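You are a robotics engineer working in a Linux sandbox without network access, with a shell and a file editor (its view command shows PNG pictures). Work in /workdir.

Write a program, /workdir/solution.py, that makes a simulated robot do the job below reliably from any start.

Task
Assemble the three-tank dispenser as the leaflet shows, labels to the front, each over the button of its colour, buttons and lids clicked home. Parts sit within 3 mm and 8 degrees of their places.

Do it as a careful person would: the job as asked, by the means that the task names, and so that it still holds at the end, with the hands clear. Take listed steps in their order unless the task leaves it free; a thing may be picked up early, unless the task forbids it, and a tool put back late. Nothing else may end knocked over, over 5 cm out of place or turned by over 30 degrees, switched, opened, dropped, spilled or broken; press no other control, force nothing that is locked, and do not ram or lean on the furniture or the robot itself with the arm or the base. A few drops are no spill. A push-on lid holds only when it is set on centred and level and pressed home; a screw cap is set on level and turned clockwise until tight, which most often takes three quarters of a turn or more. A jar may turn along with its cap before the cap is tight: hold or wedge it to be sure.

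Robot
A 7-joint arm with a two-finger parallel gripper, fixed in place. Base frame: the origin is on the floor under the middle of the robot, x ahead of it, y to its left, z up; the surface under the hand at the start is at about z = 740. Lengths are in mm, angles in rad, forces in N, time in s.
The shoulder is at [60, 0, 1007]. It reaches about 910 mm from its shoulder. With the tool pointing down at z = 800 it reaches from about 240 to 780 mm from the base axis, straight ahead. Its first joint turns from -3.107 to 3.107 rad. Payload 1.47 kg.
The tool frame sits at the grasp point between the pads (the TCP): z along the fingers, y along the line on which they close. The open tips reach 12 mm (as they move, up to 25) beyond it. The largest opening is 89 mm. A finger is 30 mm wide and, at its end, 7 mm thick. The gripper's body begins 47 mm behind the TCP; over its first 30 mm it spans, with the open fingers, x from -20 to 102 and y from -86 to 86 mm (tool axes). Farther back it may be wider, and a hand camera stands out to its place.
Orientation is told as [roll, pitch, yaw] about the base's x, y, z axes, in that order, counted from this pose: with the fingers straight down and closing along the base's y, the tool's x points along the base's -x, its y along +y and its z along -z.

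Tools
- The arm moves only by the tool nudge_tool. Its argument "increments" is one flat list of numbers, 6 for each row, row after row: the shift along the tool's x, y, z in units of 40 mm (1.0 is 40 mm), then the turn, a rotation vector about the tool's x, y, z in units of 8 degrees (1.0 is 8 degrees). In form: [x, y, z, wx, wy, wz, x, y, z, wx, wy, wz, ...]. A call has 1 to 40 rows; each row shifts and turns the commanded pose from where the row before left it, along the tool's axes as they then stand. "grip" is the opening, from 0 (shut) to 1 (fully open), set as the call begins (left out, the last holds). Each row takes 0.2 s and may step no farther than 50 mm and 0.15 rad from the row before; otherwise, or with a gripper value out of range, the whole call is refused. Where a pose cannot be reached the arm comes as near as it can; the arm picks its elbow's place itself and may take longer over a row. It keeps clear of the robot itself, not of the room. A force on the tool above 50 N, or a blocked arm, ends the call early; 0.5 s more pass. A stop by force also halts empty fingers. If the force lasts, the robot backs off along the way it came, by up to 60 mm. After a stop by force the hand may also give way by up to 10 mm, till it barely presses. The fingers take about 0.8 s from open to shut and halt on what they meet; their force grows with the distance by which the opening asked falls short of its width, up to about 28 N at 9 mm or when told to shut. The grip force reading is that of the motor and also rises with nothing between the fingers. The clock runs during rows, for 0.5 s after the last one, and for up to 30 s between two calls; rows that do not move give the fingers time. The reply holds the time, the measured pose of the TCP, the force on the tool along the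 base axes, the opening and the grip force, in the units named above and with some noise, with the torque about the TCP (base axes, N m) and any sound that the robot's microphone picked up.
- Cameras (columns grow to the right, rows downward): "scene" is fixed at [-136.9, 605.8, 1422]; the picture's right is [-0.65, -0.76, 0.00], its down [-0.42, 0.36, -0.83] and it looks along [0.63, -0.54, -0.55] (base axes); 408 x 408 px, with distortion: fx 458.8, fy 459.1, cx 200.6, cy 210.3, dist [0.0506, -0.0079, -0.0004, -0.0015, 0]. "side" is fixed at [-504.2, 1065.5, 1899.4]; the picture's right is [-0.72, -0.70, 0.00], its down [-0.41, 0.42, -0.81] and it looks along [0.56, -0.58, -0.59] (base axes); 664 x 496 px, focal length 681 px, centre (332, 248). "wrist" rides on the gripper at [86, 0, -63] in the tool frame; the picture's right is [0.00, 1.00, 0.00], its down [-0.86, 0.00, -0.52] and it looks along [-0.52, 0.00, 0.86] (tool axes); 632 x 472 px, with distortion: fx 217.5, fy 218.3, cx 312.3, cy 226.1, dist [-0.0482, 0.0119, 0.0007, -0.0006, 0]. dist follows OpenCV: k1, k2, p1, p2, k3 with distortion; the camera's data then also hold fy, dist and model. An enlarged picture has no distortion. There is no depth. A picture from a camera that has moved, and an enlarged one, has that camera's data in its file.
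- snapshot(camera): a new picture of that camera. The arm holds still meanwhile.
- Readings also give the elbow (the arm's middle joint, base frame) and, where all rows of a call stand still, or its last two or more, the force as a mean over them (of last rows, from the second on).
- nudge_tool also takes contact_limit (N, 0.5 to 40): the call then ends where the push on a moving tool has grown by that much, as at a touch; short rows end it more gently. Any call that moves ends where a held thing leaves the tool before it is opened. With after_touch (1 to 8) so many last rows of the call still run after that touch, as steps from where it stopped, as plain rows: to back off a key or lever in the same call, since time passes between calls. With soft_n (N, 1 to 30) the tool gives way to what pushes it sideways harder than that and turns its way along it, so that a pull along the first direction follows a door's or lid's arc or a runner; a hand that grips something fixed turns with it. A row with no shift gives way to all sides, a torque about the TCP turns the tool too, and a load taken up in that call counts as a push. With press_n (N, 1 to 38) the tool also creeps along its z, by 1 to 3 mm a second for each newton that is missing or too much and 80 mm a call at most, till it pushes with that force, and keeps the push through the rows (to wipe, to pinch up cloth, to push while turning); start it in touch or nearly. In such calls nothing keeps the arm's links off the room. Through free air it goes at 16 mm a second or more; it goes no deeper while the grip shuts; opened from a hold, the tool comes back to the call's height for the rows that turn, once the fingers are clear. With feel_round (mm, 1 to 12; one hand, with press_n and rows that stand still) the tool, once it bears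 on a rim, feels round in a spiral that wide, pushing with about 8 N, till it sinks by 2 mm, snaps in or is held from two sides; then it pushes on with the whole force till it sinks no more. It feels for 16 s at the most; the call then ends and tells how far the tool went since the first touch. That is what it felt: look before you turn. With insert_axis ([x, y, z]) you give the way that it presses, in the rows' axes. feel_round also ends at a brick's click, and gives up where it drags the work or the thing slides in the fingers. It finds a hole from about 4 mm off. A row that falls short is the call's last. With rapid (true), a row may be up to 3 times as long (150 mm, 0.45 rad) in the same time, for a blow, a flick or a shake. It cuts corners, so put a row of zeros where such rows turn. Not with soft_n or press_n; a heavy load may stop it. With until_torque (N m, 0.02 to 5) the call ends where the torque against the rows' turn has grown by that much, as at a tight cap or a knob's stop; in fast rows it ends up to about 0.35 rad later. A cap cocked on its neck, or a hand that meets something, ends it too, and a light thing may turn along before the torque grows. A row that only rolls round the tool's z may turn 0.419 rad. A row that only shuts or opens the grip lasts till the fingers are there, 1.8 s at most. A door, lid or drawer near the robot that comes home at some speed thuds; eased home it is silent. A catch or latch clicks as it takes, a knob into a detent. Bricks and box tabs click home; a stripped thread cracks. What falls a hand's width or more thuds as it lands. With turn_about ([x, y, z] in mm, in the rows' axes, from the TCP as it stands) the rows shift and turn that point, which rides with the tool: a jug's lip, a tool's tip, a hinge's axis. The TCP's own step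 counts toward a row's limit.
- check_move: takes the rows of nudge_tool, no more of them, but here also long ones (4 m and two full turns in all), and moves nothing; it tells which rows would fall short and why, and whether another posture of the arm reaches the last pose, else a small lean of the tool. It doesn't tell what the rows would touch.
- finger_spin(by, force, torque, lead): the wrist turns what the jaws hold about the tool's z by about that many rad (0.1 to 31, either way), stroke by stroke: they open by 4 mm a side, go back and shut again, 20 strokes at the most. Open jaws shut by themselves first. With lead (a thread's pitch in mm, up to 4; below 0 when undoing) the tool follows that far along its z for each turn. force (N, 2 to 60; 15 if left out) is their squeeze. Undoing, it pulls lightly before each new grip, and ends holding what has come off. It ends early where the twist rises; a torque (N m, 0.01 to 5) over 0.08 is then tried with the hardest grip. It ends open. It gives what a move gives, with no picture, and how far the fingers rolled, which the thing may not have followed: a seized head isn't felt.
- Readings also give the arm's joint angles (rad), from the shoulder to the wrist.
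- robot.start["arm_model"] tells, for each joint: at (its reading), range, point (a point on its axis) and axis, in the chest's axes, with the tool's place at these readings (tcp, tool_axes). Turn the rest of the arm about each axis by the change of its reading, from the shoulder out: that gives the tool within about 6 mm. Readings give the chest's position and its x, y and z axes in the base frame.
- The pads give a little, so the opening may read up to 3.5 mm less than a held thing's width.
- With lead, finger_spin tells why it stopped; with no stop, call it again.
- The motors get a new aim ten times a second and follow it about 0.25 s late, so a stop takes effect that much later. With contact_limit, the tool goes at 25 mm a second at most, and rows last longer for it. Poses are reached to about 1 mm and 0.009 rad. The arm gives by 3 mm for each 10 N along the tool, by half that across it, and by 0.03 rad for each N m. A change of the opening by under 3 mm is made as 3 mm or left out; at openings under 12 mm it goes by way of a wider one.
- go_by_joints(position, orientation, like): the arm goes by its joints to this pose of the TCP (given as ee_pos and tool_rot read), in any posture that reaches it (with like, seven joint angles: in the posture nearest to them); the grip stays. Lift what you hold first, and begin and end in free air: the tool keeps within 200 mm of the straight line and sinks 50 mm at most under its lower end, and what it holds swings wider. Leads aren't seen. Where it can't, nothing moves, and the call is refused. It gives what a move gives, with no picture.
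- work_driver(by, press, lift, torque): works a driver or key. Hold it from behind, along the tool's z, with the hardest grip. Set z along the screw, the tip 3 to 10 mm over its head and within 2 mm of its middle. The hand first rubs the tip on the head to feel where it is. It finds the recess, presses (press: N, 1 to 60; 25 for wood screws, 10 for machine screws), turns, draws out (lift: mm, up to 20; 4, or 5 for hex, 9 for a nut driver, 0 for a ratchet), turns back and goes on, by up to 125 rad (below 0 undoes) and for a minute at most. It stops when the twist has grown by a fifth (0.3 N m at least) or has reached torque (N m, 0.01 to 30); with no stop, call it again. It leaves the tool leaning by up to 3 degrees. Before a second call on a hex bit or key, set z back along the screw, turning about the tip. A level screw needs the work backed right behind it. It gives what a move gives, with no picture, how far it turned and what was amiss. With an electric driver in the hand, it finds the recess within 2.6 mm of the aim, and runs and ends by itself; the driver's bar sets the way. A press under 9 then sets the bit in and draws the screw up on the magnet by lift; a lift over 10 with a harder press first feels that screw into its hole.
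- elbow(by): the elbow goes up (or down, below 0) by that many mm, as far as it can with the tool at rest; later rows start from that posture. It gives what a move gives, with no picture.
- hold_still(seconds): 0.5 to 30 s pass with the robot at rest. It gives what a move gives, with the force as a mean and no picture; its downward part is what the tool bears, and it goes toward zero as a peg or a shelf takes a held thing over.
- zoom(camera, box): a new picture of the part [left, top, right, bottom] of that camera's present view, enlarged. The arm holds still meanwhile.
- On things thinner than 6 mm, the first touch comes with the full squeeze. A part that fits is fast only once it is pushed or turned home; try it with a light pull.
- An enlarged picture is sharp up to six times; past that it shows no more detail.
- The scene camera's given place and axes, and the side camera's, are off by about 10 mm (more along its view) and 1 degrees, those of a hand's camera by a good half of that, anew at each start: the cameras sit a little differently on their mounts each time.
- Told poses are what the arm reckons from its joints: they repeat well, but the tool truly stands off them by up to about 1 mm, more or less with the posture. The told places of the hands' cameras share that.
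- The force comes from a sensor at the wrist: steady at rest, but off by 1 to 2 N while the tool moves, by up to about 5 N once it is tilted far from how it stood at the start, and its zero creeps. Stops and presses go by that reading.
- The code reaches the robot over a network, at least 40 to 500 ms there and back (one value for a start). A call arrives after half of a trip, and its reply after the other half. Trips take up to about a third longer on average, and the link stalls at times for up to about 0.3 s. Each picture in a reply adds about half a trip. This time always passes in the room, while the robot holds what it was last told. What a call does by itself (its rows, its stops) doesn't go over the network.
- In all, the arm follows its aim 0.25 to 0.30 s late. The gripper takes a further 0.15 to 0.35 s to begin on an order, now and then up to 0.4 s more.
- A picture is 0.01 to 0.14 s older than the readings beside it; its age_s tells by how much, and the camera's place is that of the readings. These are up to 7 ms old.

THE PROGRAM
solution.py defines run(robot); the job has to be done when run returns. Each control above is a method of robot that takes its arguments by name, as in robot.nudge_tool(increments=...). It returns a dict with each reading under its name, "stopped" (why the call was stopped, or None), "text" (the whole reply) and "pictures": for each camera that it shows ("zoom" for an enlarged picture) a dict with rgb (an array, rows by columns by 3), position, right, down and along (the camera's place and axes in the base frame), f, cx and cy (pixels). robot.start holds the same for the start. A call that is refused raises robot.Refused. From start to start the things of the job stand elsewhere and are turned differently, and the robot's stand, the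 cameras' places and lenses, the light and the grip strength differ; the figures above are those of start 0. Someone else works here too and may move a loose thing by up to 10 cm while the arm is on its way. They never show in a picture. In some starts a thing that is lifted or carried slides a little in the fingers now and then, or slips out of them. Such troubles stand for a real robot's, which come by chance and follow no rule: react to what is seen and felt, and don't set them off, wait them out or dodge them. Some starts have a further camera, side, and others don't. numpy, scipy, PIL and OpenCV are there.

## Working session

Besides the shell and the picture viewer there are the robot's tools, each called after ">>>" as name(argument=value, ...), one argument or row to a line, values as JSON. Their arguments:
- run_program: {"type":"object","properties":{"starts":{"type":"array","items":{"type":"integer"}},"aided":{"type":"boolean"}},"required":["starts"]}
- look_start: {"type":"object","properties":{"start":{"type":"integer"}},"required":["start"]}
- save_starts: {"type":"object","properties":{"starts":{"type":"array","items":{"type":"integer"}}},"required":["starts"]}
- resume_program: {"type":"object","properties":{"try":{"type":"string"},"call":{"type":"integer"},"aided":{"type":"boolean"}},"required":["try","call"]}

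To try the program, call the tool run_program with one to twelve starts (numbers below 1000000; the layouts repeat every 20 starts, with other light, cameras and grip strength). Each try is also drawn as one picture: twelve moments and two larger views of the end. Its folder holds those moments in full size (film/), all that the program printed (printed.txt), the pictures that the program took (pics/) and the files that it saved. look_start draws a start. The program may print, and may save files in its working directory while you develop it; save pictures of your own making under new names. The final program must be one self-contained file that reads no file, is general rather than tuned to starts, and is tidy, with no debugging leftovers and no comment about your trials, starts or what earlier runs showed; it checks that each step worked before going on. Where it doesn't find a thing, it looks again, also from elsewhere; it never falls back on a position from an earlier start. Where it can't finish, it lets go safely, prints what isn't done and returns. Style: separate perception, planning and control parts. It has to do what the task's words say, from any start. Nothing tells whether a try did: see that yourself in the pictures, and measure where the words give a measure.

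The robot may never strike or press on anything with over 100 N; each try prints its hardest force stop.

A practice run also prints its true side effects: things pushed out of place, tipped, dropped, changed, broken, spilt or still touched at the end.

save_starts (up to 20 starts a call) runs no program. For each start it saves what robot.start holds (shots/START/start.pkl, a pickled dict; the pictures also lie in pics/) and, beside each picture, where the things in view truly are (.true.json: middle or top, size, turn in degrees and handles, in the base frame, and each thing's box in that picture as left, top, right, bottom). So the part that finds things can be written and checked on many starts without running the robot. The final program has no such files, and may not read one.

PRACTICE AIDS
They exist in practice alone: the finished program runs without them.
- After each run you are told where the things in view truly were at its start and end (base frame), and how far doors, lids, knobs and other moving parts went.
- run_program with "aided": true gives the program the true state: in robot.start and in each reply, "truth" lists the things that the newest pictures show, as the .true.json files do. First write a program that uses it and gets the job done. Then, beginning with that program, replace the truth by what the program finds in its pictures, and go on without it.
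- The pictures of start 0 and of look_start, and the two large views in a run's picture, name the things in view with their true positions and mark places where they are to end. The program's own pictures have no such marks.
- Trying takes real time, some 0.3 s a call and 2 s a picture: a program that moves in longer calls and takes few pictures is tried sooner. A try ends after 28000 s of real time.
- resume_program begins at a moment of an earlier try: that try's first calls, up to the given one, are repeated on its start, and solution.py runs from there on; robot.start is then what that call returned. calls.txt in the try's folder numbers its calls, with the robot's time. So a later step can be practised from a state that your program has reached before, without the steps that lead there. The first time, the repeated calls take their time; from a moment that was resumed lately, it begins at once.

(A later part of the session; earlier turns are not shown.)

```bash
cd /workdir; ls; wc -l src/*.py tools/*; ls runs
```

```text
pics
runs
shots
solution.py
src
src_v1
src_v2
start0
tools
view
    18 src/00_head.py
   127 src/10_geometry.py
   122 src/20_shapes.py
   319 src/30_vision.py
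   398 src/40_scene.py
   527 src/50_planning.py
   172 src/60_control.py
   222 src/65_worker.py
   404 src/70_job.py
     3 tools/build.sh
     9 tools/c1.py
    21 tools/c2.py
    32 tools/det.py
   100 tools/dev.py
    54 tools/devlog.py
    17 tools/g1.py
    37 tools/g2.py
    32 tools/g3.py
    32 tools/g4.py
    11 tools/h1.py
    15 tools/insp.py
    46 tools/kin0.py
    13 tools/lg.py
    50 tools/lib0.py
    18 tools/m1.py
    13 tools/mont.py
     1 tools/mount0.npy
     1 tools/mount1.npy
     2 tools/mount2.npy
    14 tools/plan.py
    12 tools/pm.py
     7 tools/post.py
     7 tools/sum.py
    37 tools/t1.py
    16 tools/tt.py
    15 tools/v1.py
    11 tools/v2.py
    53 tools/x1.py
     6 tools/x2.py
    24 tools/x3.py
  3018 total
002_start1
003_start0
004_start0
005_start0
006_start0
007_start0
008_start11
008_start6
008_start7
009_start10
010_start0
011_start0
012_start0
013_start1
013_start12
013_start7
013_start9
014_start0
015_start1
015_start2
015_start3
015_start4
015_start5
015_start6
016_start0
017_start0
017_start5
018_start0
018_start2
018_start5
019_start2
019_start7
```

```bash
cd /workdir; cat src/0*.py src/1*.py src/20*.py
```

```text
"""Assembles the three-tank dispenser: tray, buttons, valves, seal rings, tanks and lids.

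Parts of this file: geometry and shapes, perception, planning, control, and the job itself.
Lengths are in mm, angles in rad, forces in N. Poses are 4 x 4 matrices in the base frame.
"""
import contextlib
import copy
import functools
import itertools
from dataclasses import dataclass, field, replace

import cv2
import numpy as np
from scipy import ndimage
from scipy.spatial import ConvexHull
from scipy.spatial.transform import Rotation


# ======================================================================================
# Geometry
# ======================================================================================

UP = np.array([0.0, 0.0, 1.0])
FINGERS_DOWN = np.diag([-1.0, 1.0, -1.0, 1.0])
deg = np.radians


def shift(x=0.0, y=0.0, z=0.0):
    pose = np.eye(4)
    pose[:3, 3] = x, y, z
    return pose


def turn(x=0.0, y=0.0, z=0.0):
    pose = np.eye(4)
    pose[:3, :3] = Rotation.from_rotvec([x, y, z]).as_matrix()
    return pose


def twist(six):
    return shift(*six[:3]) @ turn(*six[3:])


def untwist(pose):
    return np.r_[pose[:3, 3], Rotation.from_matrix(pose[:3, :3]).as_rotvec()]


def inverse(pose):
    back = np.eye(4)
    back[:3, :3] = pose[:3, :3].T
    back[:3, 3] = -pose[:3, :3].T @ pose[:3, 3]
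    return back


def apply(pose, points):
    return np.asarray(points, float) @ pose[:3, :3].T + pose[:3, 3]


def adjoint(pose):
    """Carries a small twist from the pose's own axes into its parent's."""
    rot = pose[:3, :3]
    return np.block([[rot, np.cross(pose[:3, 3], rot.T).T], [np.zeros((3, 3)), rot]])


def heading(pose, axis=0):
    return float(np.arctan2(pose[1, axis], pose[0, axis]))


def lean(pose):
    return float(np.arccos(np.clip(pose[2, 2], -1, 1)))


def wrap(angle, period=2 * np.pi):
    return (angle + period / 2) % period - period / 2


def apart(a, b):
    return float(np.linalg.norm(a[:3, 3] - b[:3, 3]))


def between(a, b, part):
    """The pose that lies this part of the way from a to b."""
    pose = a @ turn(*untwist(inverse(a) @ b)[3:] * part)
    pose[:3, 3] = a[:3, 3] + part * (b[:3, 3] - a[:3, 3])
    return pose


def hand_pose(point, yaw, tilt=0.0):
    """Fingers down, the camera behind them as seen along yaw; tilt swings the tips toward it."""
    return shift(*point) @ turn(z=yaw) @ turn(y=tilt) @ FINGERS_DOWN


class Piece:
    """A convex piece of a shape: the hull of some points, grown by a radius.

    A flat piece is only an outline on a face; a solid one also hides what lies behind it.
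    """

    def __init__(self, points, radius=0.0, drawn=True):
        self.points, self.radius, self.drawn = np.asarray(points, float), radius, drawn
        self.solid = np.linalg.matrix_rank(self.points - self.points[0], 1e-6) == 3
        if self.solid:
            planes = ConvexHull(self.points).equations
            self.planes = planes[np.unique(planes.round(4), axis=0, return_index=True)[1]]
            self.planes[:, 3] -= radius

    def depth(self, points):
        """About the distance of points from the piece; negative inside."""
        return (points @ self.planes[:, :3].T + self.planes[:, 3]).max(-1)

    def hides(self, eye, points, skin=0.35):
        """Tells which points the piece, less a thin skin, hides from the eye."""
        start = self.planes[:, :3] @ eye + self.planes[:, 3] + skin
        slope = (points - eye) @ self.planes[:, :3].T
        slope[np.abs(slope) < 1e-9] = 1e-9
        cut = -start / slope
        enter = np.where(slope < 0, cut, 0.0).max(1).clip(0)
        return enter < np.where(slope > 0, cut, 1.0).min(1).clip(None, 1)


def corners_of(shape):
    return np.concatenate([piece.points for piece in shape])


def box(xs, ys, zs, radius=0.0, **more):
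    spans = [sorted({min(s) + radius, max(s) - radius}) for s in (xs, ys, zs)]
    return Piece(list(itertools.product(*spans)), radius, **more)


def lathe(profile, at=(0, 0, 0), axis=2, sides=32, **more):
    """A round piece from (radius, height) pairs, about the z axis or the x axis."""
    angle = np.arange(sides) * 2 * np.pi / sides
    points = np.array([(r * np.cos(a), r * np.sin(a), h) for r, h in profile for a in angle])
    return Piece(np.roll(points, 1 if axis == 0 else 0, 1) + at, **more)


def slab(half_x, half_y, corner, heights, foot=0.0):
    """An upright prism on a rectangle with rounded corners, with a foot that tapers below it."""
    angle = (np.arange(4)[:, None] + np.linspace(0, 1, 5)).ravel() * np.pi / 2
    signs = np.repeat([(1, 1), (-1, 1), (-1, -1), (1, -1)], 5, 0)
    centres, rays = signs * (half_x - corner, half_y - corner), np.c_[np.cos(angle), np.sin(angle)]
    levels = [(corner, z) for z in heights] + ([(corner - foot, heights[0] - foot)] if foot else [])
    return Piece([(x, y, z) for radius, z in levels for x, y in centres + radius * rays])


# ======================================================================================
# Shapes of the hand, the housing and the parts
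# ======================================================================================

FULL_GAP = 88.8


def finger_reach(gap):
    """How far the finger tips stand beyond the TCP at this opening."""
    return float(np.sqrt(55.0 ** 2 - (gap / 2 - 9) ** 2) - 30.0)


def mirrored(rows):
    return [(x * a, y * b, z) for x, y, z in rows for a in (-1, 1) for b in (-1, 1)]


HAND_BODY = [
    Piece(mirrored([(19, 42, -47), (22, 51, -58), (36, 26, -148), (16, 48, -140), (30, 30, -95)])),
    lathe([(40, -148), (50, -260), (50, -315)], sides=12),
    box((-9, 9), (-55, 55), (-174, -156)),
    box((-57, -30), (-17, 17), (-126, -84)),
    Piece([(x, y, z) for x, z in ((77, -84), (100, -68), (112, -86), (88, -103)) for y in (-24, 24)]),
    Piece([(x, y, z) for x, z in ((34, -133), (34, -119), (80, -88), (86, -99)) for y in (-8, 8)])]


# The tips and pads of the fully open fingers, as the camera sees them.
FINGER_TIPS = [box((-x, x), (side * inner, side * outer), (-25, tip))
               for x, inner, outer, tip in ((15, 46.4, 52.45, 10.9), (14, 44.15, 46.4, 10.0)) for side in (-1, 1)]


@functools.lru_cache(maxsize=None)
def _fingers(gap):
    tip, half = finger_reach(gap), gap / 2
    swing = np.arccos((half - 9) / 55.0) - deg(31.5)
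    knuckle = (35 + 55 * np.cos(swing), -93 + 55 * np.sin(swing))
    pad = [(15, 0, 0), (15, 5, 0), (8, 7, 0), (8, 14, 14), (15, 0, 38), (15, 7, 38), (8, 18, 42)]
    link = [(15, half + 2, tip - 38), (9, half + 19, tip - 42), (15, 14, -55), (7, *knuckle),
            (7, knuckle[0] - 3, knuckle[1] - 9), (7, 48, -98)]
    pieces = []
    for side in (-1, 1):
        pieces += [Piece([(a * x, side * (half + y), tip - z) for x, y, z in pad for a in (-1, 1)]),
                   Piece([(a * x, side * y, z) for x, y, z in link for a in (-1, 1)])]
    return pieces


def hand_shape(gap):
    """The fingers, the gripper, its camera and the wrist, in the tool's axes."""
    return _fingers(round(min(max(gap, 0), FULL_GAP))) + HAND_BODY


# The housing's axes: on the table under the middle hole, x to the back, y to the left.
BAY_Y = (80.0, 0.0, -80.0)
PLATE_TOP, SHELF_TOP, WALL_TOP = 5.0, 98.0, 148.0
COLLAR_FRONT, COLLAR_Z, WALL_FRONT = -36.0, 84.0, 26.5


def _housing():
    pieces = [box((-84.6, 45.4), (-140, 140), (0, PLATE_TOP)),
              box((-21.8, WALL_FRONT), (-122, 122), (70, SHELF_TOP)),
              box((-21.8, WALL_FRONT), (-122, 122), (SHELF_TOP, SHELF_TOP)),
              box((WALL_FRONT, 36), (-122, 122), (PLATE_TOP, WALL_TOP), 1.0)]
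    for side in (-1, 1):
        pieces += [box((-21.8, WALL_FRONT), (side * 112.3, side * 122), (PLATE_TOP, 70)),
                   box((-49.2, WALL_FRONT), (side * 101.3, side * 112), (PLATE_TOP, 12), 0.8)]
    for y in BAY_Y:
        pieces += [lathe([(12.3, SHELF_TOP)], (0, y, 0)),
                   lathe([(12.5, COLLAR_FRONT), (12.5, -21.8)], (0, y, COLLAR_Z), 0),
                   lathe([(12.5, COLLAR_FRONT)], (0, y, COLLAR_Z), 0),
                   lathe([(8.7, COLLAR_FRONT)], (0, y, COLLAR_Z), 0)]
    return pieces


HOUSING = _housing()

# The leaflet's axes: the middle of the sheet's lower edge, x to the back. It leans on a foot.
SHEET_WIDTH, SHEET_LENGTH = 423.0, 302.5
SHEET = shift(z=4.0) @ turn(y=deg(14.3))
SHEET_PLAN = SHEET @ shift(0, -136, 47.5)   # its picture of the dispenser from above
SHEET_CORNERS = apply(SHEET, [(0, side * SHEET_WIDTH / 2, z) for side in (-1, 1) for z in (0, SHEET_LENGTH)])
LEAFLET = [Piece(SHEET_CORNERS),
           Piece([*SHEET_CORNERS, *SHEET_CORNERS + (8, 0, 0),
                  *box((0, 108), (-SHEET_WIDTH / 2, SHEET_WIDTH / 2), (0, 5)).points], drawn=False)]

LABEL = box((-25.1, -25.1), (-20.2, 20.2), (29.5, 62.3))

# A part's axes: under its middle as it stands in the dispenser, x to the back.
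SHAPES = {
    "tray": [slab(45, 100, 9, (4.3, 16), foot=4.3), box((-75, -43.5), (-7, 7), (0, 24), 2.8),
             slab(42.3, 97.3, 6.3, (16,))],
    "button": [box((-10, 10), (-13, 13), (0, 26), 4.0),
               lathe([(7, 10), (7, 20.5), (5.5, 22)], (0, 0, 13), 0)],
    "valve": [lathe([(10.3, 0), (12, 1.7), (12, 30)]), lathe([(18, 29.8), (18, 41.1), (17.3, 41.8)]),
              lathe([(6, 41.8), (6, 58.6), (4.6, 60)]), lathe([(4.6, 60)])],
    "ring": [lathe([(16, 0), (16, 8)]), lathe([(16, 8)]), lathe([(7.2, 8)])],
    "tank": [slab(25, 25, 4.6, (2.5, 90), foot=2.5), slab(25, 25, 4.6, (90,)), LABEL],
    "lid": [box((-21.2, 21.2), (-21.2, 21.2), (0, 7)), box((-25.5, 25.5), (-25.5, 25.5), (6.8, 10.9), 1.2),
            lathe([(7.9, 10.9), (9, 21.7), (8.1, 25)]), lathe([(8.1, 25)])]}

TANK_HEIGHT, TRAY_FLOOR = 90.0, 2.7
TANK_HOLE = [lathe([(6.5, 0)])]

# The tray with the room that there is in it.
OPEN_TRAY = [box((-45, 45), (-100, 100), (0, TRAY_FLOOR)), SHAPES["tray"][1],
             *(box((side * 42.3, side * 45), (-100, 100), (0, 16)) for side in (-1, 1)),
             *(box((-45, 45), (side * 97.3, side * 100), (0, 16)) for side in (-1, 1))]

# The tilts about its y axis at which a part can rest (0: as it stands in the dispenser), each with
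# the turn about the vertical that leaves its shape as it is (0: any turn). Both are in degrees.
RESTS = {"tray": {0: 360}, "button": {0: 360, -90: 90}, "valve": {0: 0, 78: 360}, "ring": {0: 0, 90: 180},
         "tank": {0: 90, 90: 360, 180: 90}, "lid": {0: 90, 141: 360, 180: 90}}


@functools.lru_cache(maxsize=None)
def resting(kind, tilt):
    """A part's pose at this tilt, in level axes on the surface under its middle."""
    if not tilt:
        return np.eye(4)
    pose = turn(y=deg(tilt))
    xs = apply(pose, corners_of(SHAPES[kind]))[:, 0]
    low = min(apply(pose, piece.points)[:, 2].min() - piece.radius for piece in SHAPES[kind])
    return shift(-(xs.min() + xs.max()) / 2, 0, -low) @ pose
```

```bash
cd /workdir; cat src/30*.py
```

```text
# ======================================================================================
# Perception: pictures, and fitting shapes to their edges
# ======================================================================================

CAMERA_IN_TOOL = np.array([[0.0, -0.85586, -0.51721, 86.2],
                           [1.0, 0.0, 0.0, 0.0],
                           [0.0, -0.51721, 0.85586, -63.9],
                           [0.0, 0.0, 0.0, 1.0]])
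POSE_NOISE = np.array([0.3, 0.3, 0.3, 0.0008, 0.0008, 0.0008])
ROUGH_NOISE = np.array([2.0, 2.0, 2.0, 0.003, 0.003, 0.003])
MOUNT_FREEDOM = np.array([6.0, 6.0, 10.0, 0.015, 0.015, 0.015])
TABLE_HEIGHT = 740.0


class Rig:
    """A camera's told place on the tool, and the offset (mount) of its true place from the told one."""

    def __init__(self):
        self.place, self.mount, self._readings = CAMERA_IN_TOOL, np.eye(4), []

    def note(self, tool, camera):
        self._readings.append(untwist(inverse(tool @ CAMERA_IN_TOOL) @ camera))
        self.place = CAMERA_IN_TOOL @ twist(np.median(self._readings, 0))


class View:
    """An undistorted picture with its camera. For the wrist camera, the hand is masked out."""

    def __init__(self, picture, rig, tool=None, gap=None):
        self.f, self.centre = picture["f"], np.array([picture["cx"], picture["cy"]]) - 0.5
        self.told = np.eye(4)
        axes = np.stack([picture[k] for k in ("right", "down", "along")], 1)
        self.told[:3, :3] = Rotation.from_matrix(axes).as_matrix()
        self.told[:3, 3] = picture["position"]
        self.rig = rig
        self.rgb = np.ascontiguousarray(picture["rgb"][..., :3])
        self.size = np.array(self.rgb.shape[1::-1])
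        self.valid = np.ones(self.rgb.shape[:2], np.uint8)
        if np.any(picture.get("dist", 0)):
            ideal = np.array([[self.f, 0, self.centre[0]], [0, self.f, self.centre[1]], [0, 0, 1]])
            lens = ideal.copy()
            lens[1, 1] = picture.get("fy", self.f)
            maps = cv2.initUndistortRectifyMap(lens, np.array(picture["dist"], float), None, ideal,
                                               tuple(map(int, self.size)), cv2.CV_32FC1)
            self.rgb = cv2.remap(self.rgb, *maps, cv2.INTER_CUBIC)
            self.valid = cv2.remap(self.valid, *maps, cv2.INTER_NEAREST)
        if tool is not None:
            rig.note(tool, self.told)
            self.valid &= 1 - self.silhouette(hand_shape(gap), tool, grow=3.0)
        self._tones, self._slopes = None, {}

    @property
    def camera(self):
        return self.told @ self.rig.mount

    @property
    def tool(self):
        return self.told @ inverse(self.rig.place)

    @property
    def tones(self):
        """Log brightness and two log colour ratios: shade changes only the first."""
        if self._tones is None:
            log = np.log(cv2.GaussianBlur(self.rgb.astype(np.float32), (0, 0), 0.9) + 12)
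            ratios = np.dstack([log[..., 0] - log[..., 2],
                                log[..., 1] - (log[..., 0] + log[..., 2]) / 2])
            self._tones = np.dstack([log.mean(2), cv2.GaussianBlur(ratios, (0, 0), 0.7)])
        return self._tones

    def slopes(self, blur):
        """The tones' slopes to the right and downward, at this blur."""
        if blur not in self._slopes:
            tones = cv2.GaussianBlur(self.tones * np.float32((1.0, 1.5, 1.5)), (0, 0), blur)
            self._slopes[blur] = [cv2.Sobel(tones, -1, 1 - k, k) for k in (0, 1)]
        return self._slopes[blur]

    def without(self, placed):
        """The same view, with the outlines of some placed shapes masked out."""
        view = copy.copy(self)
        view.valid = self.valid.copy()
        for shape, pose in placed:
            others = [other for other in placed if other[0] is not shape or other[1] is not pose]
            for x, y in self.pixels(outline(self, shape, pose, others, 2.0)[0]).round().astype(int):
                cv2.circle(view.valid, (int(x), int(y)), 2, 0, -1)
        return view

    def with_hand(self):
        """The same view, without the hand masked out."""
        view = copy.copy(self)
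        view.valid = np.ones_like(self.valid)
        return view

    def pixels(self, local):
        return self.f * local[..., :2] / np.maximum(local[..., 2:], 1.0) + self.centre

    def project(self, points):
        return self.pixels(apply(inverse(self.camera), points))

    def ground(self, pixels, height):
        """Where the rays through these pixels meet a level plane."""
        rays = np.c_[(np.asarray(pixels) - self.centre) / self.f, np.ones(len(pixels))]
        rays = rays @ self.camera[:3, :3].T
        eye = self.camera[:3, 3]
        return eye + rays * (height - eye[2]) / np.minimum(rays[:, 2:], -0.05)

    def sees(self, pixels):
        return sample(self.valid, pixels, cv2.INTER_NEAREST, cv2.BORDER_CONSTANT) > 0

    def silhouette(self, shape, pose, grow=0.0):
        mask = np.zeros(self.rgb.shape[:2], np.uint8)
        to_camera = inverse(self.camera) @ pose
        for piece in shape:
            local = apply(to_camera, piece.points)
            if piece.solid and local[:, 2].max() > 5:
                local[:, 2] = local[:, 2].clip(5)
                rim = (piece.radius + grow) / local[:, None, 2:] * self.f * OCTAGON
                points = (self.pixels(local)[:, None] + rim).reshape(-1, 2).clip(-2e4, 2e4)
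                hull = cv2.convexHull((points * 8).round().astype(np.int32))
                cv2.fillConvexPoly(mask, hull, 1, shift=3)
        return mask


OCTAGON = np.array([(np.cos(a), np.sin(a)) for a in np.arange(8) * np.pi / 4])


def sample(image, pixels, how=cv2.INTER_LINEAR, border=cv2.BORDER_REPLICATE):
    """Image values at an array of pixel places."""
    flat = np.asarray(pixels, np.float32).reshape(-1, 2)
    padded = np.zeros((len(flat) // 512 + 1, 512, 2), np.float32)
    padded.reshape(-1, 2)[:len(flat)] = flat.clip(-3e4, 3e4)
    values = cv2.remap(image, padded, None, how, borderMode=border)
    return values.reshape(-1, *image.shape[2:])[:len(flat)].reshape(
        *np.shape(pixels)[:-1], *image.shape[2:])


def hidden(view, points, blockers):
    """Tells which points (base frame) lie behind any of the placed shapes."""
    behind = np.zeros(len(points), bool)
    for shape, pose in blockers:
        back = inverse(pose)
        eye, local = apply(back, view.camera[:3, 3]), apply(back, points)
        for piece in shape:
            if piece.solid:
                behind |= piece.hides(eye, local)
    return behind


def outline(view, shape, pose, blockers=(), spacing=6.0):
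    """Visible points on the outlines of a shape's pieces, in the camera's axes, with normals."""
    to_camera = inverse(view.camera) @ pose
    points, normals, owners = [], [], []
    for index, piece in enumerate(shape):
        local = apply(to_camera, piece.points)
        if not piece.drawn or local[:, 2].min() < 15:
            continue
        flat = view.pixels(local)
        ring = cv2.convexHull(flat.astype(np.float32), returnPoints=False).ravel()
        ring = np.r_[ring, ring[0]]
        sides = np.diff(flat[ring], axis=0)
        ends = np.r_[0, np.cumsum(np.linalg.norm(sides, axis=1))]
        along = np.arange(spacing / 2, ends[-1], spacing)
        side = np.searchsorted(ends, along) - 1
        first, second = local[ring[side]], local[ring[side + 1]]
        part = ((along - ends[side]) / (ends[side + 1] - ends[side]))[:, None]
        part = part * first[:, 2:] / (part * first[:, 2:] + (1 - part) * second[:, 2:])
        out = np.cross(second, first)
        out /= np.linalg.norm(out, axis=1, keepdims=True)
        points.append(first + part * (second - first) + piece.radius * out)
        normals.append(out[:, :2] / np.linalg.norm(out[:, :2], axis=1, keepdims=True))
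        owners.append(np.full(len(side), index))
    if not points:
        return np.zeros((0, 3)), np.zeros((0, 2)), np.zeros(0, int)
    points, normals, owners = map(np.concatenate, (points, normals, owners))
    keep = view.sees(view.pixels(points))
    points, normals, owners = points[keep], normals[keep], owners[keep]
    placed = apply(view.camera, points)
    keep = ~hidden(view, placed, blockers)
    for index, piece in enumerate(shape):
        keep &= (owners == index) | ~hidden(view, placed, [([piece], pose)])
    return points[keep], normals[keep], owners[keep]


def edge_profiles(view, pixels, normals, reach):
    """Edge strength (0 to 1) at each whole-pixel step along the normals."""
    steps = np.arange(-reach - 1, reach + 2)[None, :, None, None]
    across = np.array([-2.0, 0.0, 2.0])[None, None, :, None]
    tangents = normals[:, ::-1] * (1, -1)
    places = pixels[:, None, None] + steps * normals[:, None, None] + across * tangents[:, None, None]
    tones = sample(view.tones, places).mean(2)
    slope = np.linalg.norm((tones[:, 2:] - tones[:, :-2]) * (1.0, 1.5, 1.5), axis=2)
    return slope / (slope + 0.08)


def match_edges(view, points, normals, width):
    """For each outline point, the offset (px) of the likeliest edge near it, and its strength."""
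    reach = int(2.5 * width) + 2
    strength = edge_profiles(view, view.pixels(points), normals, reach)
    middle = strength[:, 1:-1]
    peaks = (middle >= strength[:, :-2]) & (middle > strength[:, 2:])
    offsets = np.arange(1 - reach, reach)
    clear = (middle - 0.22).clip(0) * peaks
    best = np.argmax(clear * np.exp(-0.5 * (offsets / width) ** 2), 1)
    rows = np.arange(len(points))
    low, top, high = (strength[rows, best + k] for k in range(3))
    fine = (0.5 * (low - high) / np.minimum(low - 2 * top + high, -1e-6)).clip(-0.5, 0.5)
    return offsets[best] + fine, (clear[rows, best] / 0.4).clip(0, 1)


def pixel_slopes(view, points, normals):
    """How far outline points move along their normals for a twist in the camera's axes."""
    depth = points[:, 2:]
    slope = np.c_[normals, -(normals * points[:, :2]).sum(1, keepdims=True) / depth] * view.f / depth
    return np.c_[slope, np.cross(points, slope)]


def view_equations(view, shape, pose, blockers, width, noise):
    """Normal equations for the shape's twist in one camera's axes, and how well it fits there."""
    points, normals, _ = outline(view, shape, pose, blockers)
    if len(points) < 8:
        return np.zeros((6, 6)), np.zeros(6), 0, 0.0
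    width_px = max(width * view.f / np.median(points[:, 2]), 0.8)
    offset, strength = match_edges(view, points, normals, width_px)
    weight = strength * (1 - (offset / (2.5 * width_px + 0.5)) ** 2).clip(0) ** 2
    slopes = pixel_slopes(view, points, normals)
    scaled = slopes.T * weight / (1.0 + width_px) ** 2
    matrix, vector = scaled @ slopes, scaled @ offset
    damp = np.linalg.inv(np.eye(6) + matrix * noise ** 2)
    return damp @ matrix, damp @ vector, len(points), weight.sum()


@dataclass
class Fit:
    pose: np.ndarray
    match: float
    points: int
    spread: np.ndarray


def fit_shape(views, shape, guess, freedom, widths, blockers=(), axes=None, noise=POSE_NOISE,
              finger_views=()):
    """Moves a shape from its guessed pose until its outlines lie on the pictures' edges.

    freedom: how far it may be off along and about each of the axes (its own by default).
    widths: how far (mm) edges are looked for, round by round.
    finger_views: views of the open fingers. With them, the shared mount is corrected too.
    """
    calibrate = bool(finger_views)
    axes = guess if axes is None else axes
    offset = inverse(axes) @ guess
    frame, rig = axes.copy(), views[0].rig
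    prior = 1 / np.r_[freedom, MOUNT_FREEDOM if calibrate else np.full(6, 1e-7)].clip(1e-7) ** 2
    for width in widths:
        matrix = np.diag(prior)
        vector = -prior * np.r_[untwist(inverse(axes) @ frame), untwist(rig.mount) * calibrate]
        count = agree = 0
        for view in views:
            m, v, n, good = view_equations(view, shape, frame @ offset, blockers, width, noise)
            chain = np.hstack([adjoint(inverse(view.camera) @ frame), -np.eye(6)])
            matrix += chain.T @ m @ chain
            vector += chain.T @ v
            count, agree = count + n, agree + good
        for view in finger_views:
            m, v, _, _ = view_equations(view, FINGER_TIPS, view.tool, (), 0.7 * width, POSE_NOISE)
            matrix[6:, 6:] += m
            vector[6:] -= v
        step = np.linalg.solve(matrix, vector)
        frame = frame @ twist(step[:6])
        if calibrate:
            rig.mount = rig.mount @ twist(step[6:])
    spread = np.sqrt(np.diag(np.linalg.inv(matrix))[:6])
    return Fit(frame @ offset, agree / max(count, 1), count, spread)


def edge_scores(view, points, normals, step):
    """The mean edge strength under each of several sets of outline points."""
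    blur = 1.4 ** max(round(np.log(0.5 * step * view.f / np.median(points[..., 2])) / np.log(1.4)), -1)
    pixels = view.pixels(points)
    slope = sum(sample(image, pixels) * normals[:, k:k + 1].astype(np.float32)
                for k, image in enumerate(view.slopes(blur)))
    contrast = np.linalg.norm(slope, axis=-1) * np.hypot(blur, 1.2) * 0.3
    return (contrast / (contrast + 0.25) * view.sees(pixels)).mean(-1)


def search_shape(views, shape, guess, spans, step, yaws=(0.0,), blockers=(), axes=None):
    """Tries a shape on a grid of places round its guessed pose; gives the pose that fits best.

    The grid lies along the axes (the shape's own by default), and the yaws are about their z.
    """
    axes = guess if axes is None else axes
    steps = [np.arange(-(span // step), span // step + 1) * step for span in spans]
    offsets = np.array(list(itertools.product(*steps))) @ axes[:3, :3].T
    poses = [axes @ turn(z=yaw) @ inverse(axes) @ guess for yaw in yaws]
    scores = np.zeros((len(poses), len(offsets)))
    for (row, pose), view in itertools.product(enumerate(poses), views):
        points, normals, _ = outline(view, shape, pose, blockers)
        if len(points) >= 8:
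            some = slice(None, None, len(points) // 200 + 1)
            moved = points[some] + (offsets @ view.camera[:3, :3])[:, None]
            scores[row] += edge_scores(view, moved, normals[some], step) * min(len(points), 200)
    row, column = np.unravel_index(scores.argmax(), scores.shape)
    return shift(*offsets[column]) @ poses[row]


def find_mount(views, shape, guess):
    """Sets the shared mount roughly, so that views from several sides agree on a shape's place."""
    middle = corners_of(shape).mean(0)
    rows = [np.c_[np.eye(3), np.zeros((3, 3))] / 8, [[0, 0, 0, 0, 0, 1 / 4]]]
    values = [np.zeros(3), [TABLE_HEIGHT / 4]]
    for view in views:
        pose = search_shape([view], shape, guess, (21, 21, 18), 3.0)
        fit = fit_shape([view], shape, pose, (4, 4, 4, 0.01, 0.01, 0.02), (3, 2, 1.5, 1), noise=0.0)
        weight = max(fit.match - 0.35, 0.01) * 2
        rows.append(weight * np.c_[-view.camera[:3, :3], np.eye(3)])
        values.append(weight * (apply(fit.pose, middle) - guess[:3, :3] @ middle))
    solution = np.linalg.lstsq(np.vstack(rows), np.concatenate(values), rcond=None)[0]
    views[0].rig.mount = views[0].rig.mount @ shift(*solution[:3])
    return shift(*solution[3:] - guess[:3, 3]) @ guess
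```

```bash
cd /workdir; cat src/40*.py
```

```text
# ======================================================================================
# Perception: the table, the housing, the leaflet and the loose parts
# ======================================================================================

@dataclass
class Table:
    """The top's axes (x to the back, the origin under the robot) and its edges in them."""
    axes: np.ndarray
    low: np.ndarray
    high: np.ndarray

    @property
    def height(self):
        return self.axes[2, 3]

    def inside(self, points):
        """How far points lie within the edges."""
        flat = apply(inverse(self.axes), points)[..., :2]
        return np.minimum(flat - self.low, self.high - flat).min(-1)

    def grid(self, cell, height=0.0):
        """The middles of square cells over the top, in the base frame."""
        xs, ys = (np.arange(a, b, cell) for a, b in zip(self.low, self.high))
        return apply(self.axes, np.stack(np.meshgrid(xs, ys, [height], indexing="ij"), -1)[:, :, 0])


def wood_tone(views, table):
    """The tones of the warmest colour that covers much of this area."""
    tones = []
    for view in views:
        pixels = view.project(table.grid(12.0))
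        tones.append(sample(view.tones, pixels)[view.sees(pixels)])
    tones = np.concatenate(tones)
    counts, edges = np.histogram(tones[:, 1], 150, (-1, 2))
    counts = ndimage.gaussian_filter1d(counts.astype(float), 2.0)
    peaks = (counts == ndimage.maximum_filter1d(counts, 9)) & (counts > 0.006 * len(tones))
    warmest = edges[np.flatnonzero(peaks)[-1]] + 0.01
    return np.median(tones[np.abs(tones[:, 1] - warmest) < 0.06], 0)


def cover_of(tones, wood):
    """How sure it is (0 to 1) that tones belong to something other than wood, lit or in shade."""
    light, warm, green = np.moveaxis(tones - wood, -1, 0)
    warm = warm - 0.15 * light.clip(-0.8, 0)
    odd = np.maximum.reduce([-warm / 0.16, warm / 0.3, np.abs(green) / 0.08, -light / 1.3])
    return (2 * odd - 1.5).clip(0, 1).astype(np.float32)


def cover_map(view, wood):
    return cv2.morphologyEx(cover_of(view.tones, wood), cv2.MORPH_CLOSE, np.ones((5, 5)))


def colour(tones, wood):
    """How far tones lie from grey and from wood, and their hues."""
    warm, green = tones[..., 1] - wood[1] + 0.45, tones[..., 2] - wood[2] + 0.03
    return np.hypot(green, 0.4 * (warm - warm.clip(-0.2, 0.55))), np.arctan2(green, 0.6 * warm)


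def main_hue(strength, hue):
    return float(np.angle((strength ** 3 * np.exp(1j * hue)).sum()))


def tones_on(views, points, blockers):
    """What the views show at those of the points that they have in sight."""
    tones = [np.zeros((0, 3))]
    for view in views:
        pixels = view.project(points)
        tones.append(sample(view.tones, pixels)[view.sees(pixels) & ~hidden(view, points, blockers)])
    return np.concatenate(tones)


def inner_points(shape):
    return np.concatenate([piece.points + part * (piece.points.mean(0) - piece.points)
                           for piece in shape if piece.solid for part in (0.2, 0.35, 0.5)])


def find_table(groups, height):
    """The rectangle round the largest patch of wood; each group of views is from one camera."""
    area = Table(shift(z=height), np.array([-500.0, -1100.0]), np.array([1100.0, 1100.0]))
    cells = area.grid(4.0)
    seen = np.zeros(cells.shape[:2], np.uint8)
    for views in groups:
        wood = wood_tone(views, Table(area.axes, np.array([200.0, -500.0]), np.array([750.0, 500.0])))
        for view in views:
            pixels = view.project(cells)
            seen |= view.sees(pixels) & (sample(cover_map(view, wood), pixels) < 0.3)
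    patches, _ = ndimage.label(ndimage.binary_opening(seen, iterations=4))
    sizes = np.bincount(patches.ravel())[1:]
    points = cells[np.isin(patches, 1 + np.flatnonzero(sizes > 0.2 * sizes.max()))][:, :2]
    middle = points.mean(0)
    yaws = np.arctan2(middle[1], middle[0]) + deg(np.arange(-45, 45, 0.25))
    spans = np.ptp(points[ConvexHull(points).vertices] @ [np.cos(yaws), np.sin(yaws)], axis=0)
    axes = shift(z=height) @ turn(z=yaws[np.argmin(spans)])
    flat = points @ axes[:2, :2]
    return Table(axes, flat.min(0) - 3, flat.max(0) + 3)


class Survey:
    """Pictures from above, merged into maps of what stands on the table."""

    CELL = 2.0

    def __init__(self, views, table):
        self.views, self.table = views, table
        self.wood = wood_tone(views, table)
        self.covers = [cover_map(view, self.wood) for view in views]
        self.cells = table.grid(self.CELL)
        self.layer = functools.lru_cache(maxsize=None)(self._layer)

    def _layer(self, height):
        """How sure it is that each cell is filled at this height: no view sees wood through it."""
        filled = np.ones(self.cells.shape[:2], np.float32)
        for view, cover in zip(self.views, self.covers):
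            pixels = view.project(self.cells + height * UP)
            filled = np.minimum(filled, np.where(view.sees(pixels), sample(cover, pixels), 1))
        return filled

    def nearest(self, pose, count, blockers=()):
        """The views that have a place in sight from nearest by."""
        point = pose[None, :3, 3] + 8 * UP
        views = [view for view in self.views
                 if view.sees(view.project(point))[0] and not hidden(view, point, blockers)[0]]
        return sorted(views, key=lambda view: apart(view.camera, pose))[:count]

    def mean_over(self, image, inside, yaw, size):
        """For each cell, the image's mean over a region (told by a test) that is placed there."""
        steps = np.arange(-(size // self.CELL), size // self.CELL + 1) * self.CELL
        kernel = inside(np.stack(np.meshgrid(steps, steps, [0.0], indexing="ij"), -1)[:, :, 0]
                        @ turn(z=yaw)[:3, :3]).astype(np.float32)
        return cv2.filter2D(image, -1, kernel / kernel.sum(), borderType=cv2.BORDER_CONSTANT)

    def peaks(self, scores, yaws, count, least, spacing):
        """The poses with the best scores, one score map for each yaw."""
        best, which = np.max(scores, 0), np.argmax(scores, 0)
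        found = []
        while len(found) < count and best.max() > least:
            cell = np.unravel_index(best.argmax(), best.shape)
            yaw = heading(self.table.axes) + yaws[which[cell]]
            found.append((shift(*self.cells[cell]) @ turn(z=yaw), float(best[cell])))
            best[np.linalg.norm(self.cells - self.cells[cell], axis=2) < spacing] = -1
        return found

    def find_fixture(self, shape, xs, ys):
        """Fits a large shape where its footprint is filled, with wood before and beside it."""
        def within(grow):
            return lambda p: ((p[..., 0] > xs[0] - grow) & (p[..., 0] < xs[1])
                              & (p[..., 1] > ys[0] - grow) & (p[..., 1] < ys[1] + grow))
        floor, yaws = self.layer(2.0), deg(np.arange(-24, 25, 3))
        size = np.hypot(max(np.abs(xs)), max(np.abs(ys))) + 25
        scores = [self.mean_over(floor, within(0), yaw, size) * 2
                  - self.mean_over(floor, lambda p: within(14)(p) & ~within(2)(p), yaw, size) - 1
                  for yaw in yaws]
        for pose, _ in self.peaks(scores, yaws, 5, 0.2, 30):
            views = self.nearest(pose, 4)
            if not views:
                continue
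            pose = search_shape(views, shape, pose, (16, 16, 24), 4.0, deg([-3, -1, 1, 3]))
            fit = fit_shape(views, shape, pose, (8, 8, 8, 0, 0, 0.05), (4, 3, 3, 2, 2), noise=ROUGH_NOISE)
            if fit.match > 0.5:
                return fit.pose
        return None

    def find_housing(self):
        return self.find_fixture(HOUSING, (-84.6, 45.4), (-140, 140))

    def find_leaflet(self):
        return self.find_fixture(LEAFLET, (0, 60), (-SHEET_WIDTH / 2, SHEET_WIDTH / 2))

    def footprint(self, placed, height, grow=0.0):
        """Marks the cells that placed shapes fill at this height."""
        mask = np.zeros(self.cells.shape[:2], bool)
        for shape, pose in placed:
            reach = max(np.linalg.norm(piece.points, axis=1).max() for piece in shape) + grow + 5
            near = np.linalg.norm(self.cells - pose[:3, 3], axis=2) < reach
            mask[near] |= depth_in(shape, apply(inverse(pose), self.cells[near] + height * UP)) < grow
        return mask

    def guesses(self, kind, tilt, known):
        """Parts at the places where what fills the table looks most like their section."""
        shape, back = SHAPES[kind], inverse(resting(kind, tilt))
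        height = apply(resting(kind, tilt), corners_of(shape))[:, 2].max() / 2 if tilt else SECTION_AT[kind]
        layer = self.layer(height) * ~self.footprint(known, 2.0, 2.0) * ~self.footprint(known, height, 2.0)
        yaws = deg(np.arange(0, RESTS[kind][tilt] or 1, 5 if kind == "tray" else 15))
        size = np.linalg.norm(apply(resting(kind, tilt), corners_of(shape))[:, :2], axis=1).max() + 16

        def within(low, high):
            return lambda p: np.abs(depth_in(shape, apply(back, p + height * UP)) - (low + high) / 2) < (high - low) / 2
        scores = [self.mean_over(layer, within(-14, -0.5), yaw, size)
                  - 0.6 * self.mean_over(layer, within(3, 9), yaw, size) for yaw in yaws]
        return [lying(kind, ground, tilt) for ground, _ in self.peaks(scores, yaws, 12, 0.35, 24)]

    def find_parts(self, wanted, fixed, fallen):
        """Finds up to the wanted number of each kind on the table, the larger kinds first."""
        things = []
        for kind in filter(wanted.get, SECTION_AT):
            known, found = fixed + [thing.placed for thing in things], []
            for tilt in RESTS[kind] if fallen else [0]:
                period = RESTS[kind][tilt]
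                yaws = turns(kind, 4 if kind == "tray" else period / 2 if period <= 90 else 21)
                if period == 360 and kind != "tray":
                    yaws = np.r_[yaws, yaws + np.pi]
                found += [examine(self.nearest(guess.ground, 4, known), guess, self.wood, known, (6, 6, 0), yaws)
                          for guess in self.guesses(kind, tilt, known)]
            things += self.best_of(found, wanted[kind], known)
        return things

    def search_ledges(self, kind, count, ledges, known):
        """Finds parts by their edges alone, in some boxes (each as its axes and half sizes)."""
        masked, found = functools.lru_cache(maxsize=None)(lambda view: view.without(known)), []
        for axes, spans in ledges:
            tiles = np.ceil(np.array(spans[:2]) / 22).astype(int)
            halves = spans[:2] / tiles
            for cell, tilt in itertools.product(np.ndindex(*tiles), RESTS[kind]):
                ground = axes @ shift(*(2 * np.array(cell) + 1 - tiles) * halves)
                views = [masked(view) for view in self.nearest(ground @ shift(z=12), 4)]
                found.append(examine(views, lying(kind, ground, tilt), self.wood, known, (*halves + 2, spans[2]),
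                                     turns(kind, RESTS[kind][tilt] / 2, 1.7), on_ledge=True))
        return self.best_of([thing for thing in found if thing and thing.match > 0.55], count, known)

    def best_of(self, found, count, known):
        """The things that fit best, of those that are not in each other or in anything known."""
        taken = []
        for thing in sorted(filter(None, found), key=lambda thing: 0.05 * bool(thing.tilt) - thing.match):
            inner = apply(thing.pose, inner_points(SHAPES[thing.kind]))
            others = known + [(SHAPES[other.kind], other.pose) for other in taken]
            if len(taken) < count and self.table.inside(inner).min() > -10 and all(
                    np.mean(depth_in(shape, apply(inverse(pose), inner)) < 0) < 0.04 for shape, pose in others):
                taken.append(thing)
        return taken


# For each kind, the height at which its section is looked for.
SECTION_AT = {"tray": 6.0, "tank": 8.0, "lid": 8.0, "valve": 36.0, "button": 13.0, "ring": 4.0}


def depth_in(shape, points):
    return np.min([piece.depth(points) for piece in shape if piece.solid], 0)


@dataclass(eq=False)
class Thing:
    kind: str
    pose: np.ndarray
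    hue: float = None
    tilt: int = 0
    match: float = 0.0

    @property
    def placed(self):
        return OPEN_TRAY if self.kind == "tray" else SHAPES[self.kind], self.pose

    @property
    def corners(self):
        return apply(self.pose, corners_of(SHAPES[self.kind]))

    @property
    def ground(self):
        """Axes on the surface under it."""
        return self.pose @ inverse(resting(self.kind, self.tilt))

    def at(self, pose):
        return replace(self, pose=pose)


def lying(kind, ground, tilt):
    return Thing(kind, ground @ resting(kind, tilt), tilt=tilt)


def turns(kind, swing, coarse=1.0):
    """The turns to try on a part, up to a swing in degrees either way."""
    count = int(np.ceil(swing / coarse / (2 if kind == "tray" else 7)))
    return deg(np.linspace(-swing, swing, 2 * count + 1))


def examine(views, guess, wood, blockers, spans, yaws, on_ledge=False):
    """The part that the views show near a guessed one, or None. On a ledge it need not lie level."""
    if not views:
        return None
    shape = [piece for piece in SHAPES[guess.kind] if piece is not LABEL]
    guess = guess.at(search_shape(views, shape, guess.pose, spans, 3.0 if on_ledge else 2.0, yaws,
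                                  () if on_ledge else blockers, guess.ground))
    freedom = (4, 4, 4 * on_ledge, 0.15 * on_ledge, 0.15 * on_ledge, 0.15 * (len(yaws) > 1))
    widths = (3, 3, 2, 2, 1.5, 1, 1, 0.7) if on_ledge else (2, 1.5, 1, 1, 0.7)
    fit = fit_shape(views, shape, guess.pose, freedom, widths, blockers, guess.ground)
    return recognise(views, replace(guess, pose=fit.pose, match=fit.match * min(fit.points / 30, 1)), wood, blockers)


def recognise(views, thing, wood, blockers):
    """Gives back a fitted thing if its edges and its colour bear it out; else None."""
    kind, shape = thing.kind, SHAPES[thing.kind]
    tones = tones_on(views, apply(thing.pose, inner_points(shape[:1] if kind == "button" else shape)), blockers)
    if len(tones) < 10:
        return None
    strength, hue = colour(tones, wood)
    light = np.percentile(tones[:, 0], 25 if kind == "ring" else 50) - wood[0]
    thing.notes = (round(float(thing.match), 2), round(float(cover_of(tones, wood).mean()), 2), round(float(light), 2), round(float(np.median(strength)), 2))
    DEBUG.append(thing)
    if (thing.match < (0.35 if kind == "tank" else 0.45) or cover_of(tones, wood).mean() < 0.7
            or (np.median(strength) > 0.13) != (kind == "button") or (light > -0.3 if kind == "ring" else light < -1.0)):
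        return None
    return replace(thing, hue=main_hue(strength, hue)) if kind == "button" else thing

DEBUG = []

def hole_shown(views, tank, blockers):
    """How well the views that face a tank's base aslant show the hole in it; middling if none does."""
    shown = []
    for view in views:
        eye = apply(inverse(tank.pose), view.camera[:3, 3])
        points, normals, _ = outline(view, TANK_HOLE, tank.pose, blockers, 2.0)
        if 0.35 < -eye[2] / np.linalg.norm(eye) < 0.97 and len(points) > 8:
            shown.append(match_edges(view, points, normals, 0.8 * view.f / np.linalg.norm(eye))[1].mean())
    LOG("  hole", tank.tilt, np.round(shown, 2).tolist())
    return np.median(shown or [0.25])


def right_end_up(views, tank, blockers):
    """A tank's outline hardly tells its ends apart, but the hole in its base does."""
    ground = tank.ground @ turn(z=np.pi * (tank.tilt == 90))
    other = replace(lying("tank", ground, 180 - tank.tilt), match=tank.match)
    return max(tank, other, key=lambda thing: hole_shown(views, thing, blockers) + 0.1 * (thing.tilt == 0))


def read_label(views, tank, wood, blockers):
    """The tank with its front where the views show a label, and with that label's hue if they do."""
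    grid = np.array([(-25.0, y, z) for y in np.linspace(-17, 17, 9) for z in (32, 35, 38, 54, 57, 60)])
    best, read = 0.08, replace(tank, hue=None)
    for view, quarter in itertools.product(views, range(4)):
        pose = tank.pose @ turn(z=quarter * np.pi / 2)
        eye = apply(inverse(pose), view.camera[:3, 3]) - grid.mean(0)
        facing = -eye[0] / np.linalg.norm(eye)
        strength, hue = colour(tones_on([view], apply(pose, grid), blockers), wood)
        share = (strength > 0.11).sum() / len(grid)
        if share > 0.5 and share * facing > best:
            best, read = share * facing, replace(tank, pose=pose, hue=main_hue(strength, hue))
    read.notes = best
    return read


def read_leaflet(views, leaflet, wood, blockers):
    """The hues of the three bays, left to right, from the leaflet's view from above; or None."""
    ys, zs = np.arange(70, -70, -0.7), np.arange(-37, 38, 0.7)
    middle = leaflet @ SHEET_PLAN
    points = apply(middle, np.stack(np.meshgrid([-1.0], ys, zs, indexing="ij"), -1).reshape(-1, 3))
    tones = np.tile(wood, (len(points), 1))
    for view in sorted(views, key=lambda view: -(inverse(middle) @ view.camera)[0, 3] / apart(middle, view.camera) ** 2):
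        pixels = view.project(points)
        clear = view.sees(pixels) & ~hidden(view, points, blockers)
        tones[clear] = sample(view.tones, pixels)[clear]
    strength, hue = colour(tones.reshape(len(ys), len(zs), 3), wood)
    patches, count = ndimage.label(ndimage.binary_opening(strength > 0.12, iterations=3))
    if count != len(BAY_Y):
        return None
    return [main_hue(strength[patches == k], hue[patches == k]) for k in range(1, count + 1)]


@dataclass
class Scene:
    """What is known of the room."""
    table: Table
    housing: np.ndarray = None
    leaflet: np.ndarray = None
    wood: np.ndarray = None
    loose: list = field(default_factory=list)
    fitted: dict = field(default_factory=dict)   # by kind and bay

    def built(self, but=None):
        return [(HOUSING, self.housing)] + [thing.placed for key, thing in self.fitted.items() if key != but]

    def fixtures(self):
        """What the hand has to keep off. Whatever lies behind or beside the table counts as wall."""
        (front, right), (back, left) = self.table.low, self.table.high
        room = [box(xs, ys, (-50, 1500)) for xs, ys in (
            ((back + 10, back + 500), (right - 500, left + 500)),
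            ((-500, back + 10), (right - 500, right - 10)), ((-500, back + 10), (left + 60, left + 500)))]
        if self.leaflet is None:
            return [(room, self.table.axes), self.layer(SHEET_LENGTH + 5)]
        return [(room, self.table.axes), (LEAFLET, self.leaflet), *self.built()]

    def layer(self, height):
        """A block that covers the table up to this height."""
        return [box(*zip(self.table.low, self.table.high), (-50, height))], self.table.axes

    def everything(self, but=None):
        return [(LEAFLET, self.leaflet), *self.built(),
                *(thing.placed for thing in self.loose if thing is not but)]

    def changed(self, view, around, radius=200.0):
        """Tells whether a view shows bare wood where a loose thing near a point should be."""
        for thing in self.loose:
            tones = tones_on([view], apply(thing.pose, inner_points(SHAPES[thing.kind])), ())
            if (np.linalg.norm(thing.pose[:3, 3] - around) < radius and len(tones) > 20
                    and cover_of(tones, self.wood).mean() < 0.5):
                LOG("  gone", thing.kind, thing.pose[:3, 3], cover_of(tones, self.wood).mean())
                return True
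        return False
```

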